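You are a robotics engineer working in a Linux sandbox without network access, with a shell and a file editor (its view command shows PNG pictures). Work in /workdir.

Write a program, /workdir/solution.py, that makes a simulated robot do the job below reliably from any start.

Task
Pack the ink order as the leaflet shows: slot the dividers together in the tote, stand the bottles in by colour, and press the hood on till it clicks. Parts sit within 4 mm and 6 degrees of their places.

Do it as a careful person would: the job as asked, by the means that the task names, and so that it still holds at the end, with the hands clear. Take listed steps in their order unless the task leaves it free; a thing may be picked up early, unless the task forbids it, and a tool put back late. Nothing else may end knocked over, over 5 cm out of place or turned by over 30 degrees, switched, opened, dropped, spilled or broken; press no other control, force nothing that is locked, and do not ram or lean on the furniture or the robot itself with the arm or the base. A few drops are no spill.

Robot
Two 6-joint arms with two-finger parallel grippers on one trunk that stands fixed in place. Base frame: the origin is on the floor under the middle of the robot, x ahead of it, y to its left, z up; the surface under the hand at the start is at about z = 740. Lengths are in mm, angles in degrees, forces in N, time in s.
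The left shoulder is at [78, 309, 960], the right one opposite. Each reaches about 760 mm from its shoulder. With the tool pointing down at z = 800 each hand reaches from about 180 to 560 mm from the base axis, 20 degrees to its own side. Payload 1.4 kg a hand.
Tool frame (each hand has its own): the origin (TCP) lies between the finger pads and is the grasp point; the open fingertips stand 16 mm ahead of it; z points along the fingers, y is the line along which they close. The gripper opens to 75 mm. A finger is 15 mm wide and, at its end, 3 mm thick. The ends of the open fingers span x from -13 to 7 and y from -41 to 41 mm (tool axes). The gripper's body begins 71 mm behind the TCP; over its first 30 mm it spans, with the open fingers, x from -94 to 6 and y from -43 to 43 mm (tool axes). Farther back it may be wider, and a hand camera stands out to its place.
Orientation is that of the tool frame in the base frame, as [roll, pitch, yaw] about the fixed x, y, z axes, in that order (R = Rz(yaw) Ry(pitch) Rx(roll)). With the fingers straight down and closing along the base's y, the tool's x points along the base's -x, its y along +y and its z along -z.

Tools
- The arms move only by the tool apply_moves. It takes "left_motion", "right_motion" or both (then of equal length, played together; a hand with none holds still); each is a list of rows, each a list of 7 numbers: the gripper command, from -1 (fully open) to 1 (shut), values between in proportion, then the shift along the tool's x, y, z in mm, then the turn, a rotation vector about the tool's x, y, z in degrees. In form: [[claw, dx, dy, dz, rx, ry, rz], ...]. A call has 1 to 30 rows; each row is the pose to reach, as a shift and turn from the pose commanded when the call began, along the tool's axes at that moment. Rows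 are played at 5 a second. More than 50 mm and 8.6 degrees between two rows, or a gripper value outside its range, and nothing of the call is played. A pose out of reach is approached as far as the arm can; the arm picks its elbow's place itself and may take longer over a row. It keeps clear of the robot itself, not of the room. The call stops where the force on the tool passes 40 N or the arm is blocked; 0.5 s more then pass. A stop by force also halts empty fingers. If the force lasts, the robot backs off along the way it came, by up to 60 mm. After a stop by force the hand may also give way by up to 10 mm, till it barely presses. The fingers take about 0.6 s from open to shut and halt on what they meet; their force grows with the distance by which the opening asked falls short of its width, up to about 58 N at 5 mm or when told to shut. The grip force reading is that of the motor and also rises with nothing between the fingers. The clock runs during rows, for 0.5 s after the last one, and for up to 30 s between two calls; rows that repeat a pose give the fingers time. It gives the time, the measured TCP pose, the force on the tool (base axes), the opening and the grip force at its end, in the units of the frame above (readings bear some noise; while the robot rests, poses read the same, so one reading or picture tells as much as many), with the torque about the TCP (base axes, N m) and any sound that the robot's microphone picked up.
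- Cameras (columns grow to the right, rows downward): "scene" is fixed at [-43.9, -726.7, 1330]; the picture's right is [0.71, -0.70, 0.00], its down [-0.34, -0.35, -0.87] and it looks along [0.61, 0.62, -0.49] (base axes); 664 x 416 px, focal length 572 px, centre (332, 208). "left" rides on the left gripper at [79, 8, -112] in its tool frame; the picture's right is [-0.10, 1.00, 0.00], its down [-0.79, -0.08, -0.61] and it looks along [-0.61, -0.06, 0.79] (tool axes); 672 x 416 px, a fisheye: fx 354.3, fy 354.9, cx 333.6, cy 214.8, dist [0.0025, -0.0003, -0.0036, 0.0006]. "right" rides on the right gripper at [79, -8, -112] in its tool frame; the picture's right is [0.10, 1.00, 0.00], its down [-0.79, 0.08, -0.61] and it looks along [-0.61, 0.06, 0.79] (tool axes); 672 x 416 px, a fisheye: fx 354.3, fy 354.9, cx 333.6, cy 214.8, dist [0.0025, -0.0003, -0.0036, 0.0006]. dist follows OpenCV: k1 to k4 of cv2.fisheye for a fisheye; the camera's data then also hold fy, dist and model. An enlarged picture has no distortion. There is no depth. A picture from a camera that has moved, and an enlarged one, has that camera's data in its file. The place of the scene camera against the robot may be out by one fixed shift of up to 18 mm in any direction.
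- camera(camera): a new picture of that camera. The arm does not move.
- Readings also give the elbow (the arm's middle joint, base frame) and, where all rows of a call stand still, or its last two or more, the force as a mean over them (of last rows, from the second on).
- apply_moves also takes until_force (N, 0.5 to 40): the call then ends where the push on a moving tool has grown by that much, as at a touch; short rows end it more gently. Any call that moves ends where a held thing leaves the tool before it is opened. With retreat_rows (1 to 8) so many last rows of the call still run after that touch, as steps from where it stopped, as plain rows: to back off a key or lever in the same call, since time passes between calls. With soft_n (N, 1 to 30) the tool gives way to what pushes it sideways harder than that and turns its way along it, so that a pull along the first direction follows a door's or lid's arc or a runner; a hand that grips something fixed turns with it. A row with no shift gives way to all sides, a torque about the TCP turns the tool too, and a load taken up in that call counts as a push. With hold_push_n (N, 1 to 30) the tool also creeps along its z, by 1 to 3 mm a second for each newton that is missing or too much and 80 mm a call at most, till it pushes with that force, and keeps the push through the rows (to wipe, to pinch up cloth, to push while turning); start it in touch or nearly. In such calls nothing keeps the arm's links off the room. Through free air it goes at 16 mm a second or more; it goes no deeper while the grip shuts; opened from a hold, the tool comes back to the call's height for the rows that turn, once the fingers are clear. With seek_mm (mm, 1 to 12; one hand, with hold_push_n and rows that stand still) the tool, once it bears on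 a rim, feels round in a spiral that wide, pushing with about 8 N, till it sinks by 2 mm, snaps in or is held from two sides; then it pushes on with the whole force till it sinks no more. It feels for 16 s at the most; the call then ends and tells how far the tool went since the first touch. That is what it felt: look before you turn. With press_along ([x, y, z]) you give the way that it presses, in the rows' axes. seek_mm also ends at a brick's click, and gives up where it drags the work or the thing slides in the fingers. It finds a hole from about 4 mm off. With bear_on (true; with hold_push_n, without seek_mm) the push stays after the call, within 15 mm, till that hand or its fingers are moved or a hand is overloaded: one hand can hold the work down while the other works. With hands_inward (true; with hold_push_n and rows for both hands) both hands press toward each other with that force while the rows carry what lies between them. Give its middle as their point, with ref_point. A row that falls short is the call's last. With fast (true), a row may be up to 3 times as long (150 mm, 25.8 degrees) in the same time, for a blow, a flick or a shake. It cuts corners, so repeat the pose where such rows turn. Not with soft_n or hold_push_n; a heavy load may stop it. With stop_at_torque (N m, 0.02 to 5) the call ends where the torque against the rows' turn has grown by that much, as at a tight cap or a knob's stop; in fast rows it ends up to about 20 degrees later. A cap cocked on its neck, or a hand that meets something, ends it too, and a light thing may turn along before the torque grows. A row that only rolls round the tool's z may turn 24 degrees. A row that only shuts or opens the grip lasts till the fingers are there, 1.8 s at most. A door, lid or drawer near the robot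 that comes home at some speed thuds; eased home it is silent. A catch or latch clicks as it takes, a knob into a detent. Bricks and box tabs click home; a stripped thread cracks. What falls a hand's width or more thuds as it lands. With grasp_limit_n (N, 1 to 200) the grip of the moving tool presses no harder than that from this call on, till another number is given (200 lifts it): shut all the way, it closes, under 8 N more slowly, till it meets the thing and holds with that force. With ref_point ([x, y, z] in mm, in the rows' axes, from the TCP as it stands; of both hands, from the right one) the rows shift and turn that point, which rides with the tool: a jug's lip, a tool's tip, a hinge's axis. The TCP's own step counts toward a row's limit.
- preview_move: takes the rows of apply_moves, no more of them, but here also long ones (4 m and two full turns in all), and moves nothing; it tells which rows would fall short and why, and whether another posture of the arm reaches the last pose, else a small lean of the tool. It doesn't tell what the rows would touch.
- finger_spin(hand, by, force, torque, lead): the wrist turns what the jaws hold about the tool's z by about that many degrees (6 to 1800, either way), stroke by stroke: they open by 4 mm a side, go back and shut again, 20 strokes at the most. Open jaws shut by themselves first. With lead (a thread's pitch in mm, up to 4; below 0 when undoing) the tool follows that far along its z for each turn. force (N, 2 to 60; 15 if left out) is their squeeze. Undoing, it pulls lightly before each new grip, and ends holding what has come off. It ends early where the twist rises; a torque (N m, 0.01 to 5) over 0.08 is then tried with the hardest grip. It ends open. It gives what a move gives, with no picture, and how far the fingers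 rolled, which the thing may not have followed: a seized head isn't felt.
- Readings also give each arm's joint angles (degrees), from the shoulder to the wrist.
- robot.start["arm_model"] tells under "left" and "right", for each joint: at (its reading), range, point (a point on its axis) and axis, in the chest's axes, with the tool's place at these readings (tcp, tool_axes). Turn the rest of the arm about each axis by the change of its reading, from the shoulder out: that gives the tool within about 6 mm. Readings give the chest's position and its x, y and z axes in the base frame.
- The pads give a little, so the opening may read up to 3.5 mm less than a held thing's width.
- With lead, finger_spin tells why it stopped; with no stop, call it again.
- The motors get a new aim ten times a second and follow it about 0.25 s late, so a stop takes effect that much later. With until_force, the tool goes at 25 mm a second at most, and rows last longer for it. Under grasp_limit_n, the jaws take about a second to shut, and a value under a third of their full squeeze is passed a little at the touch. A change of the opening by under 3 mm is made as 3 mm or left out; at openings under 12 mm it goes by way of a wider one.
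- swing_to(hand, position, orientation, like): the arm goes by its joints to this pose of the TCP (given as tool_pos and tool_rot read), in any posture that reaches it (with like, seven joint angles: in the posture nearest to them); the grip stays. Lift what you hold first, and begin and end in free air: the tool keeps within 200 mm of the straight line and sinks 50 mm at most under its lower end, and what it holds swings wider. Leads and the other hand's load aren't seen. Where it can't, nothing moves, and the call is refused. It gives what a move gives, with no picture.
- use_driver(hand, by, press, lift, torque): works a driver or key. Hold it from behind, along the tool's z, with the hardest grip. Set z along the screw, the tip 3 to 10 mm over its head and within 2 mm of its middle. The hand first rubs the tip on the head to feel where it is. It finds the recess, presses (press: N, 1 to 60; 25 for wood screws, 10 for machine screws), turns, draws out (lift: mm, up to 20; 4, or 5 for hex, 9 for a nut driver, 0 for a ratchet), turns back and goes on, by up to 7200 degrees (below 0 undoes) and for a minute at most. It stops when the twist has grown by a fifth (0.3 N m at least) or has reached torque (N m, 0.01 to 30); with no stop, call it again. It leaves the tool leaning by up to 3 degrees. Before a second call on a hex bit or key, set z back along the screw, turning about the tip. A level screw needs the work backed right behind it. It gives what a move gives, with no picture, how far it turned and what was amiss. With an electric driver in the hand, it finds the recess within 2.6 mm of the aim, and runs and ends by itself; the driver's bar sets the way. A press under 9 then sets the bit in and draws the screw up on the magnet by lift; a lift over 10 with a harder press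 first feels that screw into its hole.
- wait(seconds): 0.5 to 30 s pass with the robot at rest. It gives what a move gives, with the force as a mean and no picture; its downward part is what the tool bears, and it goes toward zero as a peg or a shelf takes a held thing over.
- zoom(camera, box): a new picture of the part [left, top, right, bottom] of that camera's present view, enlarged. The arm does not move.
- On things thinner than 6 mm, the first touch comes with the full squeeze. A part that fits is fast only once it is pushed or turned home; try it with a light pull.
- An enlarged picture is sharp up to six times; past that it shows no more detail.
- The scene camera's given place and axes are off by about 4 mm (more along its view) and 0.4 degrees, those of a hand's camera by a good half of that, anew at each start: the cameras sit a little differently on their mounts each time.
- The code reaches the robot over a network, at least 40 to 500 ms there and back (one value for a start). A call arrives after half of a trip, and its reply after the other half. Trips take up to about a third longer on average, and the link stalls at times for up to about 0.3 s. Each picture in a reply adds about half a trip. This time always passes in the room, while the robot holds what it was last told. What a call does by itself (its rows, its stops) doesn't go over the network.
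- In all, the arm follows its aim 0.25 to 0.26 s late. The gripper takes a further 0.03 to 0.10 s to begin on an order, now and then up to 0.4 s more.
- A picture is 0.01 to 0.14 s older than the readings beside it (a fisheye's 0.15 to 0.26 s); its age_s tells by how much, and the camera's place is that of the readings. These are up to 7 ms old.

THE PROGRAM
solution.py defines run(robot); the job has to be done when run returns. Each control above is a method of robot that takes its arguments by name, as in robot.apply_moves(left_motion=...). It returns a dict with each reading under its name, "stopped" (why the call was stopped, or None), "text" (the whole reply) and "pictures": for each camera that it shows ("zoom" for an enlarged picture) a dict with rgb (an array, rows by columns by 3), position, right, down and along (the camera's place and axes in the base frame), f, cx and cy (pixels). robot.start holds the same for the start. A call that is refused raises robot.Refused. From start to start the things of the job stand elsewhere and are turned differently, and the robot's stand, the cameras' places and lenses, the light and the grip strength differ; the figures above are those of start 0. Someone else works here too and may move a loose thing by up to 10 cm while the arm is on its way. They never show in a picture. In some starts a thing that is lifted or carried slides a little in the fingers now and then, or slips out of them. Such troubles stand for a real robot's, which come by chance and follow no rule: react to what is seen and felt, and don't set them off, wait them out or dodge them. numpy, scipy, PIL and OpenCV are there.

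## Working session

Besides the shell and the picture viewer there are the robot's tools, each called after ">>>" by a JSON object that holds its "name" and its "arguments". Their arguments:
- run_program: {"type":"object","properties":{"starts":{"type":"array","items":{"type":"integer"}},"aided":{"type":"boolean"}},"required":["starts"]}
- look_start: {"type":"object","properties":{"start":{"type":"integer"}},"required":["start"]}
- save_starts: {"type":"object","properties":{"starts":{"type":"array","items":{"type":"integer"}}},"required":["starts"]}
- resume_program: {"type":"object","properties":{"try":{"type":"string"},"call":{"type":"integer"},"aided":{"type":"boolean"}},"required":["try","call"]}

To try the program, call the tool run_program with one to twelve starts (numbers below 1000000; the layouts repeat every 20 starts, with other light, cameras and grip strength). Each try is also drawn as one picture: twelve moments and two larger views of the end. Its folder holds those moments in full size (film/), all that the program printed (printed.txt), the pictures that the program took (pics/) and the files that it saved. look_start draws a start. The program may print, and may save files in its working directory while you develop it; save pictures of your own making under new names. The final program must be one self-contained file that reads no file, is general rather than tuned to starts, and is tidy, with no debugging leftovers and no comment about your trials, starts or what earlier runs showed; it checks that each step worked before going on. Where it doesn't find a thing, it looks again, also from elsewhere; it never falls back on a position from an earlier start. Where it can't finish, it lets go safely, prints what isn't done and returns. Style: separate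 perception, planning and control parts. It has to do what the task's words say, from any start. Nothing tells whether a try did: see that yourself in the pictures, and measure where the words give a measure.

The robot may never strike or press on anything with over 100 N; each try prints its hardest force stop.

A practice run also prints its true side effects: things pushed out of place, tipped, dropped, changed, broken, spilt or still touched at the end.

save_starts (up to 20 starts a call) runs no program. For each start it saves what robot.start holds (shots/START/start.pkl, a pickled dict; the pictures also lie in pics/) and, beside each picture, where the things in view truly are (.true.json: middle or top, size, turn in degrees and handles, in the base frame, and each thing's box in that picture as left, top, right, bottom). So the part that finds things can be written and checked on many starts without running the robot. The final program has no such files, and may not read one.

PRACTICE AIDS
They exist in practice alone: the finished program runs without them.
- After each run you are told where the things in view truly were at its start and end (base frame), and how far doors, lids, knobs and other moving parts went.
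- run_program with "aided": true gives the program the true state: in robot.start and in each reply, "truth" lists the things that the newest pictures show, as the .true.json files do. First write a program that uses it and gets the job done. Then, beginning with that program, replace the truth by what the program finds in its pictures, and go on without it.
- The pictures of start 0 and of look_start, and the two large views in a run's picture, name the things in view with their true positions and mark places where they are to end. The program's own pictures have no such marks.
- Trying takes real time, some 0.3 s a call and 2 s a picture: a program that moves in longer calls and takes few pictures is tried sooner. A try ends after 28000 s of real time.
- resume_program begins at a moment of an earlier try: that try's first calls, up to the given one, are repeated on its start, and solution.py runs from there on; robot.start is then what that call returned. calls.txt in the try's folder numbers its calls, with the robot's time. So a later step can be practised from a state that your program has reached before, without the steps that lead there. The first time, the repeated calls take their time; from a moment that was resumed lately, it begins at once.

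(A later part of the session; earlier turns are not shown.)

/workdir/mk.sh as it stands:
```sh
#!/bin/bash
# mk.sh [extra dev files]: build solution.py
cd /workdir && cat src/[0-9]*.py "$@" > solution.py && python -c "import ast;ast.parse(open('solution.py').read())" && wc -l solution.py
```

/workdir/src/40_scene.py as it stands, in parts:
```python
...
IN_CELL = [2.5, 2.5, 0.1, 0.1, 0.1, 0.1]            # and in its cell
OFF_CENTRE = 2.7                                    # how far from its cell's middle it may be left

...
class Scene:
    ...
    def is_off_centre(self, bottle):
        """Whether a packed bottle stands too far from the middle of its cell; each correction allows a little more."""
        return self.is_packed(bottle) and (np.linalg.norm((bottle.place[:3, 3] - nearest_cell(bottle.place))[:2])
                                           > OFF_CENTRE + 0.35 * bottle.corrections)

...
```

```bash
cd /workdir && sed -i 's/^OFF_CENTRE = 2.7 /OFF_CENTRE = 2.4 /; s/OFF_CENTRE + 0.35 \* bottle/OFF_CENTRE + 0.3 * bottle/' src/40_scene.py && grep -n OFF_CENTRE src/*.py && cat src/10_geometry.py && sed -n 52,108p src/50_planning.py
```

```text
src/40_scene.py:10:OFF_CENTRE = 2.4                                    # how far from its cell's middle it may be left
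src/40_scene.py:183:                                           > OFF_CENTRE + 0.3 * bottle.corrections)
import itertools
from dataclasses import dataclass, replace
from functools import partial

import cv2
import numpy as np
from scipy.ndimage import distance_transform_edt
from scipy.spatial import ConvexHull
from scipy.spatial.transform import Rotation

# =============================================================================
# Geometry.  Lengths are in mm, angles in degrees, poses are 4 x 4 matrices.
# =============================================================================

UP = np.array([0.0, 0.0, 1.0])


def turn(vector):
    """Rotation matrix of a rotation vector."""
    return cv2.Rodrigues(np.radians(np.asarray(vector, float)))[0]


def turn_of(matrix):
    """Rotation vector of a rotation matrix."""
    return Rotation.from_matrix(matrix[:3, :3]).as_rotvec(degrees=True)


def pose(position=(0, 0, 0), rotation=None):
    result = np.eye(4)
    result[:3, 3] = position
    if rotation is not None:
        result[:3, :3] = rotation
    return result


def upright(position, yaw=0.0):
    return pose(position, turn([0, 0, yaw]))


def lying(position, heading):
    """A frame with its x axis up and its z axis level, along a heading."""
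    return pose(position, turn([0, 0, heading + 180]) @ turn([0, -90, 0]))


def yaw_of(frame):
    return np.degrees(np.arctan2(frame[1, 0], frame[0, 0]))


def inverse(frame):
    return pose(-frame[:3, :3].T @ frame[:3, 3], frame[:3, :3].T)


def apply(frame, points):
    return np.asarray(points, float) @ frame[:3, :3].T + frame[:3, 3]


def nudge(frame, step):
    """The frame after a shift and a turn along its own axes."""
    return frame @ pose(step[:3], turn(step[3:]))


def offset(start, end):
    """The shift and turn, along the axes of start, that lead to end."""
    change = inverse(start) @ end
    return np.r_[change[:3, 3], turn_of(change)]


def shifted(frame, shift):
    return pose(shift) @ frame


def turned_about(frame, point, rotation_vector):
    return pose(point) @ pose(rotation=turn(rotation_vector)) @ pose(-np.asarray(point)) @ frame


def spread_about(point, doubts):
    """The covariance of a frame's shift and turn, from the doubts about those of one of its points."""
    slopes = np.eye(6)
    slopes[:3, 3:] = np.radians(np.cross(np.eye(3), point))
    return slopes @ np.diag(np.square(doubts)) @ slopes.T


def slopes_of(function, size, step=1e-3):
    """The Jacobian at zero of a function of a vector."""
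    here = function(np.zeros(size))
    return np.array([function(step * e) - here for e in np.eye(size)]).T / step


def nearest_rotation(columns):
    u, _, v = np.linalg.svd(np.array(columns, float).T)
    return u @ v


def unit(vectors):
    return vectors / (np.linalg.norm(vectors, axis=-1, keepdims=True) + 1e-12)


def angle_between(a, b):
    return np.degrees(np.arccos(np.clip(unit(a) @ unit(b), -1, 1)))


def wrap(angle, period=360.0):
    return (angle + period / 2) % period - period / 2


def tool_rotation(heading, lean):
    """Fingers down and closing level, leaning forward along the heading."""
    return turn([0, 0, heading]) @ turn([0, -lean, 0]) @ np.diag([-1.0, 1.0, -1.0])


def bounding_ball(points):
    middle = (points.min(0) + points.max(0)) / 2
    return middle, np.linalg.norm(points - middle, axis=1).max()


class Solid:
    """A convex piece of one material: its bounding planes and its edges."""

    def __init__(self, corners, material, edged=True):
        self.corners = np.array(corners, float)
        self.material = material
        hull = ConvexHull(self.corners)
        self.planes = np.unique(hull.equations.round(5), axis=0)
        self.edges = []
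        for face, others in enumerate(hull.neighbors if edged else []):
            for other in others[others > face]:
                if hull.equations[face, :3] @ hull.equations[other, :3] < 0.98:
                    ends = np.intersect1d(hull.simplices[face], hull.simplices[other])
                    self.edges.append(self.corners[ends])


def block(xs, ys, zs, material, edged=True):
    return Solid(list(itertools.product(xs, ys, zs)), material, edged)


class Body:
    """A rigid thing, made of convex solids."""

    def __init__(self, solids):
        self.solids = solids
        self.materials = np.array([solid.material for solid in solids])
        most = max(len(solid.planes) for solid in solids)
        self.planes = np.array([np.resize(s.planes, (most, 4)) for s in solids], np.float32)
        self.corners = np.vstack([solid.corners for solid in solids])
        self.middle, self.radius = bounding_ball(self.corners)

    def outline(self, eye, spacing):
        """Points along the edges, with the edges' directions."""
        points, directions = [np.zeros((0, 3))], [np.zeros((0, 3))]
        for start, end in (edge for solid in self.solids for edge in solid.edges):
            length = np.linalg.norm(end - start)
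            if length > 2.5:
                count = int(np.ceil(length / spacing))
                points.append(start + np.outer((np.arange(count) + 0.5) / count, end - start))
                directions.append(np.tile((end - start) / length, (count, 1)))
        return np.vstack(points), np.vstack(directions)

    def hit(self, eye, rays):
        """Distance, material and face normal where unit rays first meet the body."""
        distance = np.full(len(rays), np.inf)
        material = np.zeros(len(rays), int)
        normal = np.zeros((len(rays), 3))
        to_middle = self.middle - eye
        ahead = np.maximum(rays @ to_middle, 0)
        near = np.flatnonzero(to_middle @ to_middle - ahead ** 2 < self.radius ** 2)
        if len(near):
            height = self.planes[..., :3] @ eye.astype(np.float32) + self.planes[..., 3]
            slope = self.planes[..., :3] @ rays[near].T.astype(np.float32) + np.float32(1e-9)
            crossing = -height[..., None] / slope
            entries = np.where(slope < 0, crossing, np.float32(-np.inf))
            entry = entries.max(1)
            leave = np.where(slope > 0, crossing, np.float32(np.inf)).min(1)
            entry[(entry > leave) | (entry < 0)] = np.inf
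            first, index = entry.argmin(0), np.arange(len(near))
            distance[near] = entry[first, index]
            material[near] = self.materials[first]
            normal[near] = self.planes[first, entries[first, :, index].argmax(1), :3]
        return distance, material, normal

    def clearance(self, points):
        """A lower bound on each point's distance from the body; negative inside."""
        heights = self.planes[..., :3] @ points.T.astype(np.float32) + self.planes[..., 3:]
        return heights.max(1).min(0)


class RoundBody(Body):
    """A body turned about its z axis, from bands (r0, z0, r1, z1, material)."""

    def __init__(self, bands, sides=24):
        self.bands = bands
        angles = np.linspace(0, 2 * np.pi, sides, endpoint=False)
        ring = np.c_[np.cos(angles), np.sin(angles)]
        super().__init__([
            Solid([[*(r * p), z] for r, z in ((r0, z0), (r1, z1)) for p in ring], material, False)
            for r0, z0, r1, z1, material in bands])

    def outline(self, eye, spacing):
        points, directions = [], []
        for r, z in {end for band in self.bands for end in (band[:2], band[2:4])}:
            angles = np.linspace(0, 2 * np.pi, int(2 * np.pi * r / spacing), endpoint=False)
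            points.append(np.c_[r * np.cos(angles), r * np.sin(angles), np.full(len(angles), z)])
            directions.append(np.c_[-np.sin(angles), np.cos(angles), 0 * angles])
        for r0, z0, r1, z1, _ in self.bands:
            grazing = (r0 + (r1 - r0) / (z1 - z0) * (eye[2] - z0)) / (np.hypot(*eye[:2]) + 1e-9)
            count = int(np.ceil((z1 - z0) / spacing))
            for side in (-1, 1) if abs(grazing) < 1 else ():
                angle = np.arctan2(eye[1], eye[0]) + side * np.arccos(grazing)
                start, end = (np.array([r * np.cos(angle), r * np.sin(angle), z])
                              for r, z in ((r0, z0), (r1, z1)))
                points.append(start + np.outer((np.arange(count) + 0.5) / count, end - start))
                directions.append(np.tile(unit(end - start), (count, 1)))
        return np.vstack(points), np.vstack(directions)


class RoundedBlock(Body):
    """A block with rounded edges, which show only in its silhouette, and solids fixed to it."""

    def __init__(self, centre, half_sizes, rounding, material, solids=()):
        self.centre, self.rounding = np.array(centre), rounding
        inner = np.subtract(half_sizes, rounding)
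        self.core = Body([block(*np.transpose([centre - inner, centre + inner]), material)])
        ball = unit(np.array(list(itertools.product((-1, 0, 1), repeat=3)), float))
        corners = (self.core.corners[:, None] + rounding * ball).reshape(-1, 3)
        super().__init__([Solid(corners, material, False), *solids])

    def outline(self, eye, spacing):
        points, directions = self.core.outline(eye, spacing / 2)
        outward = (points - self.centre) * (np.abs(directions) < 0.5)
        normals = unit(np.cross(directions, points - eye))
        normals *= np.sign(np.sum(normals * outward, 1, keepdims=True))
        grazed = np.all(normals * outward >= -1e-6, 1)
        rounded = (points + self.rounding * normals)[grazed], directions[grazed]
        return [np.vstack(parts) for parts in zip(rounded, super().outline(eye, spacing))]


class Group:
    """Several (body, pose) pairs that are seen as one body."""

    def __init__(self, parts):
        self.parts = parts
        self.corners = np.vstack([apply(frame, body.corners) for body, frame in parts])
        self.middle, self.radius = bounding_ball(self.corners)

    def outline(self, eye, spacing):
        lines = [(frame, *body.outline(apply(inverse(frame), eye), spacing)) for body, frame in self.parts]
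        return (np.vstack([apply(frame, points) for frame, points, _ in lines]),
                np.vstack([directions @ frame[:3, :3].T for frame, _, directions in lines]))

    def hit(self, eye, rays):
        return trace([(body, shifted(frame, -eye)) for body, frame in self.parts], rays)[:3]


def trace(placed, rays):
    """What rays from the origin meet among (body, pose) pairs: distance, material, normal and index."""
    distance = np.full(len(rays), 1e5)
    material, owner = np.full(len(rays), OTHER), np.full(len(rays), -1)
    normal = np.zeros((len(rays), 3))
    for index, (body, frame) in enumerate(placed):
        found = body.hit(inverse(frame)[:3, 3], rays @ frame[:3, :3])
        nearer = found[0] < distance
        distance[nearer], material[nearer], owner[nearer] = found[0][nearer], found[1][nearer], index
        normal[nearer] = found[2][nearer] @ frame[:3, :3].T
    return distance, material, normal, owner
    first = np.flatnonzero(room >= 1)
    return (joints[first[0]], tips[first[0]]) if len(first) else (None, np.inf)


def straight_path(hand, *goals, pivot=(0, 0, 0), step=10.0):
    """Joints along straight lines of the tool; pivot is in the tool frame."""
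    tools = []
    for start, goal in zip((hand.frame, *goals), goals):
        change = offset(start, goal)
        count = int(max(np.linalg.norm(change[:3]), 3 * np.linalg.norm(change[3:])) / step) + 1
        tools += [nudge(start, change * share) for share in np.arange(1, count + 1) / count]
    path = [within_reach(hand, tool, apply(tool, pivot))[0] for tool in tools]
    if any(joints is None for joints in path):
        raise Failure(f"the {hand.side} hand cannot reach there")


def free_path(scene, hand, goal_joints):
    """Joints from here to the goal, by the least detour that clears the things."""
    start, load = hand.joints, hand.load
    placed = obstacles(scene, load) + [partner_body(hand)]
    change = offset(hand.frame, hand.tool_at(goal_joints))
    count = int(max(np.linalg.norm(change[:3]) / 18, np.linalg.norm(change[3:]) / 3.5,
                    np.abs(goal_joints - start).max() / 4)) + 3
    share = np.linspace(0, 1, count + 1)
    progress = (1 - np.cos(np.pi * share)) / 2
    best = (-np.inf, None)
    direct = start + np.outer(progress, goal_joints - start)
    high = hand.joints_for(pose([400, hand.linkage.points[0, 1], TABLE + 280], tool_rotation(0, 20)))[0]
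    upward = [(high - direct) * [0, 1, 1, 1, 1, 0] * part for part in (0.4, 0.7, 1)]
    for detour in DETOURS + upward:
        path = direct + np.minimum(1, 1.3 * np.sin(np.pi * share))[:, None] * detour
        if hand.linkage.room(path).min() < min(hand.linkage.room(direct).min(), 0):
            continue
        tools = np.array([hand.tool_at(joints) for joints in path])
        gaps = np.minimum(hand_clearance(tools, hand.opening, placed), tools[:, 0, 3] - TRUNK_FRONT)
        if load is not None:
            gaps = np.minimum(gaps, clearance(tools @ load.place, surface_points(load.hull), placed))
        wanted = np.minimum(22, np.minimum(gaps[0] - 2 + 90 * progress, gaps[-1] - 2 + 90 * (1 - progress)))
        shortfall = np.min(gaps - wanted)
        if shortfall >= 0:
            return path[1:]
        if shortfall > best[0]:
            best = (shortfall, path[1:])
    if best[0] < -16:
        raise Failure(f"the {hand.side} hand has no free way")
    return best[1]


def surface_points(body):
    return np.vstack([body.corners, Body.outline(body, None, 15.0)[0]])


@dataclass
class End:
    """Where a thing is taken from or put: the poses that will do, each with its cost."""
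    thing: object
```

```bash
cd /workdir && cat src/30_vision.py
```

```text
# =============================================================================
# Perception, part 1: pictures, colours, and fitting shapes to their edges.
# =============================================================================

# For each material the range of log(red / green) and log(blue / green).
HUES = {
    PLASTIC: ((-0.36, 0.04), (0.00, 0.36)),
    WOOD: ((0.02, 0.75), (-0.80, -0.15)),
    CARD: ((-0.05, 0.55), (-0.85, -0.15)),
    LABEL: ((-0.20, 0.20), (-0.22, 0.18)),
    BLACK: ((-0.28, 0.22), (-0.25, 0.28)),
    BLUE: ((-1.50, -0.15), (0.42, 1.60)),
    RED: ((0.70, 3.00), (-0.50, 0.60)),
    YELLOW: ((0.00, 0.45), (-3.00, -0.80)),
}
RIM_HUES = {**HUES, YELLOW: ((0.00, 0.45), (-3.00, -0.20))}     # gloss pales a face that is seen edge-on


def likeness(rgb, material, hues=HUES):
    """How well colours agree with a material, from 0 to 1."""
    if material not in hues:
        return np.ones(rgb.shape[:-1], np.float32)
    logs = np.log(rgb + np.float32(6))
    miss = 0
    for channel, (low, high) in zip((0, 2), hues[material]):
        hue = logs[..., channel] - logs[..., 1]
        miss = miss + (hue - np.clip(hue, low, high)) ** 2
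    return np.exp(-miss / np.float32(2 * 0.06 ** 2))


class View:
    """A picture with its camera.  Points are given in the camera's frame."""

    def __init__(self, picture):
        self.rgb = picture["rgb"].astype(np.float32)
        axes = nearest_rotation([picture[name] for name in ("right", "down", "along")])
        self.camera = pose(picture["position"], axes)
        self.focal = np.array([picture["f"], picture.get("fy", picture["f"])])
        self.centre = np.array([picture["cx"], picture["cy"]]) - 0.5
        self.fisheye = picture.get("model") == "fisheye"
        self.distortion = np.array(picture["dist"] if self.fisheye else np.zeros(4), float)
        self.size = np.array(self.rgb.shape[1::-1])
        self._likeness = {}

    def _bend(self, angle):
        return 1 + sum(k * angle ** (2 * i + 2) for i, k in enumerate(self.distortion))

    def project(self, points):
        points = np.asarray(points, float)
        if not self.fisheye:
            return points[..., :2] / np.maximum(points[..., 2:], 1e-3) * self.focal + self.centre
        angle = np.arctan2(np.linalg.norm(points[..., :2], axis=-1, keepdims=True), points[..., 2:])
        return unit(points[..., :2]) * angle * self._bend(angle) * self.focal + self.centre

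    def rays(self, pixels):
        flat = (np.asarray(pixels, float) - self.centre) / self.focal
        if not self.fisheye:
            return unit(np.concatenate([flat, np.ones_like(flat[..., :1])], -1))
        bent = np.linalg.norm(flat, axis=-1, keepdims=True)
        angle = bent / self._bend(bent)
        return np.concatenate([unit(flat) * np.sin(angle), np.cos(angle)], -1)

    def contains(self, pixels, border=0):
        return np.all((pixels >= border) & (pixels <= self.size - 1 - border), axis=-1)

    def sample(self, pixels):
        """Colours at an array of (rows, columns, 2) pixel places."""
        return cv2.remap(self.rgb, pixels.astype(np.float32), None, cv2.INTER_LINEAR,
                         borderMode=cv2.BORDER_REPLICATE)

    def likeness_at(self, pixels, material, blur):
        """The likeness to a material round (rows, columns, 2) pixel places."""
        if (material, blur) not in self._likeness:
            half = cv2.resize(self.rgb, None, fx=0.5, fy=0.5, interpolation=cv2.INTER_AREA)
            alike = likeness(half, material)
            if material == BLACK:
                alike *= np.clip(4 - 5 * half[..., 1] / np.median(half[..., 1]), 0, 1)
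            self._likeness[material, blur] = cv2.GaussianBlur(alike, (0, 0), blur / 2)
        return cv2.remap(self._likeness[material, blur], (pixels / 2 - 0.25).astype(np.float32), None,
                         cv2.INTER_LINEAR, borderValue=0.3)


class EdgeSet:
    """The visible edge points of one body, and the picture's edges that may be theirs."""

    def __init__(self, view, placed, index, reach, spacing=4.0):
        self.view, self.index, self.spacing = view, index, spacing
        self._predict(placed)
        self._search(reach)

    def _predict(self, placed):
        view, (body, frame) = self.view, placed[self.index]
        points, directions = body.outline(inverse(frame)[:3, 3], self.spacing)
        seen = apply(frame, points)
        pixels = view.project(seen)
        along = view.project(apply(frame, points + 0.5 * directions)) - pixels
        keep = view.contains(pixels, 5) & (seen[:, 2] > 5) & (np.linalg.norm(along, axis=1) > 0.15)
        keep[keep] = trace(placed, unit(seen[keep]))[0] > np.linalg.norm(seen[keep], axis=1) - 1.5
        points, seen, pixels = points[keep], seen[keep], pixels[keep]
        across = unit(along[keep]) @ np.array([[0.0, 1.0], [-1.0, 0.0]])
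        rays = [view.rays(pixels + step * across) for step in (-3.0, -1.0, 1.0, 3.0)]
        depth, material, normal, owner = (
            part.reshape(4, len(points), *part.shape[1:]) for part in trace(placed, np.vstack(rays)))

        def step_between(i, j):
            gap = np.abs(np.sum((rays[j] * depth[j][:, None] - rays[i] * depth[i][:, None]) * normal[i], 1))
            return (gap > 4) & ((owner[i] >= 0) | (owner[j] >= 0)) | (material[i] != material[j])

        def crease_between(i, j):
            return np.linalg.norm(normal[i] - normal[j], axis=1) > 0.45

        crowded = step_between(0, 1) | step_between(2, 3)
        busy = crease_between(0, 1) | crease_between(2, 3)
        keep = ~crowded & (step_between(1, 2) | crease_between(1, 2) & ~busy)
        keep &= (material != HAND).all(0) & (owner[1:3] == self.index).any(0)
        _, first = np.unique(np.round(points[keep] / 0.3), axis=0, return_index=True)
        keep = np.flatnonzero(keep)[first]
        self.points, self.pixels, self.across = points[keep], pixels[keep], across[keep]
        self.sides = material[1:3, keep]
        self.scale = view.focal[0] / np.linalg.norm(seen[keep], axis=1)

    def _search(self, reach):
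        candidates = max(6, int(0.8 * reach))
        self.places, self.merits = np.zeros((2, len(self.points), candidates))
        if not len(self.points):
            return
        half = int(np.clip(reach * np.median(self.scale), 5, 70))
        steps = np.arange(-half - 2, half + 3.0)
        line = self.pixels[:, None] + steps[:, None] * self.across[:, None]
        along = self.across[:, None, ::-1] * [1, -1]
        profile = np.mean([self.view.sample(line + k * along) for k in (-2.4, -0.8, 0.8, 2.4)], 0)
        slope = np.linalg.norm(profile[:, 2:] - profile[:, :-2], axis=2)
        faint = (self.sides == GLASS).any(0) & (self.sides != YELLOW).all(0)
        if faint.any():
            slope[faint] = self._faint_slope(line[faint], along[faint])
        before, here, after = slope[:, :-2], slope[:, 1:-1], slope[:, 2:]
        sides = profile[:, :-4], profile[:, 4:]
        contrast = np.maximum(here - 2.0, 0) / (8 + 0.1 * profile[:, 2:-2].mean(2))
        merit = contrast / (contrast + 0.6) * ((here >= before) & (here > after))
        merit *= self.view.contains(line[:, 2:-2], 2)
        for colours, materials in zip(sides, self.sides):
            for material in np.unique(materials):
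                rows = materials == material
                merit[rows] *= 0.05 + 0.95 * likeness(colours[rows], material, RIM_HUES)
        peak = steps[2:-2] + np.clip(0.5 * (after - before) / (2 * here - before - after + 1e-6), -1, 1)
        best = np.argsort(-merit, axis=1)[:, :candidates]
        self.merits = np.take_along_axis(merit, best, 1)
        self.places = np.take_along_axis(peak, best, 1)

    def _faint_slope(self, line, along):
        """The edges of clear things show only as a step that keeps on along them."""
        profiles = np.array([self.view.sample(line + k * along) for k in np.linspace(-30, 30, 25)])
        steps = np.sort(profiles[:, :, 2:] - profiles[:, :, :-2], axis=0)[7:-7].mean(0)
        return np.minimum(3 * np.linalg.norm(steps, axis=2), 30 + 0.01 * np.linalg.norm(steps, axis=2))

    def moved(self, frame):
        """How far each point has moved across its edge, in pixels, with the body at frame."""
        return np.sum((self.view.project(apply(frame, self.points)) - self.pixels) * self.across, 1)

    def slopes(self, frame):
        """How fast the points move as the body shifts and turns."""
        return slopes_of(lambda step: self.moved(nudge(frame, step)), 6, 0.01).T

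    def equations(self, moved, slopes, blur):
        """The normal equations for a step that takes the points to their likeliest edges."""
        sigma = np.maximum(blur * self.scale, 0.8)
        gaps = self.places - moved[..., None]
        belief = self.merits * np.exp(-0.5 * (gaps / sigma[:, None]) ** 2)
        total = belief.sum(-1)
        weights = total / (total + 0.15) / sigma ** 2 * self.spacing / 12.0
        wanted = (belief * gaps).sum(-1) / (total + 1e-9)
        return (slopes * weights[..., None, :]) @ slopes.T, (weights * wanted) @ slopes.T

    def support(self, moved, blur=0.0):
        """For each point the merit of the edge that it lies on."""
        gaps = (self.places - moved[..., None]) / np.maximum(blur * self.scale, 1.2)[:, None]
        return (self.merits * np.exp(-0.5 * gaps ** 2)).max(-1, initial=0)


@dataclass
class Fit:
    frame: np.ndarray      # the body's pose in the camera's frame
    support: float         # the mean merit of the edges under its outline, 0 to 1
    points: int
    doubt: np.ndarray      # the covariance of its shift and turn

    @property
    def worth(self):
        return self.support * min(self.points, 60)


def fit_body(view, body, expected, spread, others=(), reach=8.0, start=None, spacing=4.0):
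    """Fit one body to the picture's edges, among other bodies that may hide it.

    spread is the covariance of the expected pose's shift and turn along the body's
    axes.  reach is how far its outline may be from the picture's, in mm.
    """
    prior = np.linalg.inv(spread)
    frame = expected if start is None else start
    while True:
        edges = EdgeSet(view, [(body, frame), *others], 0, reach, spacing)
        if len(edges.points) < 8:
            return Fit(frame, 0.0, len(edges.points), spread)
        for blur in reach * np.array([0.5, 0.35, 0.25, 0.18, 0.12, 0.12]):
            information, wish = edges.equations(edges.moved(frame), edges.slopes(frame), blur)
            frame = nudge(frame, np.linalg.solve(information + prior, wish + prior @ offset(frame, expected)))
        if reach < 2.0:
            return Fit(frame, float(edges.support(edges.moved(frame)).mean()), len(edges.points),
                       np.linalg.inv(information + prior))
        reach /= 2.5


def fits_around(view, body, expected, spread, others, centre):
    """Fits from the few best poses that many random guesses about a centre slide to."""
    edges = EdgeSet(view, [(body, centre), *others], 0, 18.0, 5.0)
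    if len(edges.points) < 8:
        return []
    prior, slopes, home = np.linalg.inv(spread), edges.slopes(centre), offset(centre, expected)
    sizes = np.geomspace(0.25, 1.6, 60)[:, None]
    steps = sizes * np.random.default_rng(0).multivariate_normal(np.zeros(6), spread, len(sizes))
    for blur in (3.5, 2.8, 2.2, 1.7, 1.3, 1.0, 1.0):
        information, wish = edges.equations(steps @ slopes, slopes, blur)
        steps += np.linalg.solve(information + prior, (wish + (home - steps) @ prior)[..., None])[..., 0]
    scores = edges.support(steps @ slopes, 1.0).sum(1) - 0.5 * np.sum((steps - home) @ prior * (steps - home), 1)
    chosen = []
    for step in steps[np.argsort(-scores)]:
        if all(np.abs((step - other) @ slopes / edges.scale).max() > 3 for other in chosen):
            chosen.append(step)
    return [fit_body(view, body, expected, spread, others, 4.0, nudge(centre, step)) for step in chosen[:3]]


def colour_probes(view, body, frame, others, step):
    """Points on the body with their materials, and points beside it, where these must be absent."""
    corners = view.project(apply(frame, body.corners))
    pitch = step * view.focal[0] / np.linalg.norm(apply(frame, body.middle))
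    low = np.maximum(corners.min(0) - 4 * pitch, 0)
    high = np.minimum(corners.max(0) + 4 * pitch, view.size)
    nothing = np.zeros((0, 3)), np.zeros(0, int), np.zeros(0)
    if np.any(high - low < 4 * pitch):
        return nothing
    grid = np.stack(np.meshgrid(*(np.arange(a, b, pitch) for a, b in zip(low, high))), -1)
    rays = view.rays(grid.reshape(-1, 2))
    depth, material, _, owner = trace([(body, frame), *others], rays)
    inside = (owner == 0).reshape(grid.shape[:2])
    if not inside.any():
        return nothing
    away, nearest = distance_transform_edt(~inside, return_indices=True)
    nearest = np.ravel_multi_index(nearest, inside.shape).ravel()
    keep = (away.ravel() < 3.1) & (owner <= 0)
    keep &= np.isin(material[nearest], list(HUES))
    points = apply(inverse(frame), rays * depth[nearest, None])
    return points[keep], material[nearest][keep], np.where(owner == 0, 1.0, -0.7)[keep]


def search_body(view, body, expected, spread, others=(), step=9.0, seed=0):
    """A rough pose from the colours alone: rounds of random guesses, each about the last one's best."""
    random = np.random.default_rng(seed)
    prior, cloud, mean = np.linalg.inv(spread), spread, np.zeros(6)
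    for blur in (12, 9, 7, 5, 4, 3, 3, 2, 2, 2):
        frame = nudge(expected, mean)
        points, materials, weights = colour_probes(view, body, frame, others, step)
        if len(points) < 10:
            break
        steps = random.multivariate_normal(mean, cloud, 240)
        turns = Rotation.from_rotvec(steps[:, 3:], degrees=True).as_matrix()
        pixels = view.project(apply(expected, points @ turns.transpose(0, 2, 1) + steps[:, None, :3]))
        score = -0.002 * np.sum(steps @ prior * steps, 1)
        for material in np.unique(materials):
            mine = materials == material
            share = weights[mine] / np.sqrt(mine.sum() * len(mine))
            score += view.likeness_at(pixels[:, mine], material, blur) @ share
        best = steps[np.argsort(-score)[:24]]
        cloud = 0.3 * cloud + 0.7 * (best - mean).T @ (best - mean) / len(best)
        mean = best.mean(0)
    return nudge(expected, mean)


def find_body(view, body, expected, spread, others=(), enough=0.5, tries=4, marker=None):
    """Fit a body near where it is expected, and failing that wherever its colours show it to be."""
    near = best = fit_body(view, body, expected, spread, others)
    marker, fits = marker or body, []
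    for seed in range(tries):
        if seed == 0:
            fits = fits_around(view, body, expected, spread, others, expected)
        elif best.support < enough or best.points < 30:
            start = search_body(view, marker, expected, spread, others, min(9, marker.radius / 10), seed)
            fits = [fit_body(view, body, expected, spread, others, start=start),
                    *fits_around(view, body, expected, spread / 4, others, start)]
        best = max([best, *fits], key=lambda found: found.worth)
    return best if best.worth > 1.08 * near.worth else near
```

```bash
cd /workdir && ./mk.sh && awk 'length>120' solution.py | wc -l; grep -nE "open\(|pickle|import os|truth" solution.py; python -m pyflakes solution.py 2>&1 | head; md5sum solution.py; cp solution.py clean_038.py
```

```text
2347 solution.py
0
python3.13: No module named pyflakes
00ea57c21a47f46e90d050b834d3a485  solution.py
```

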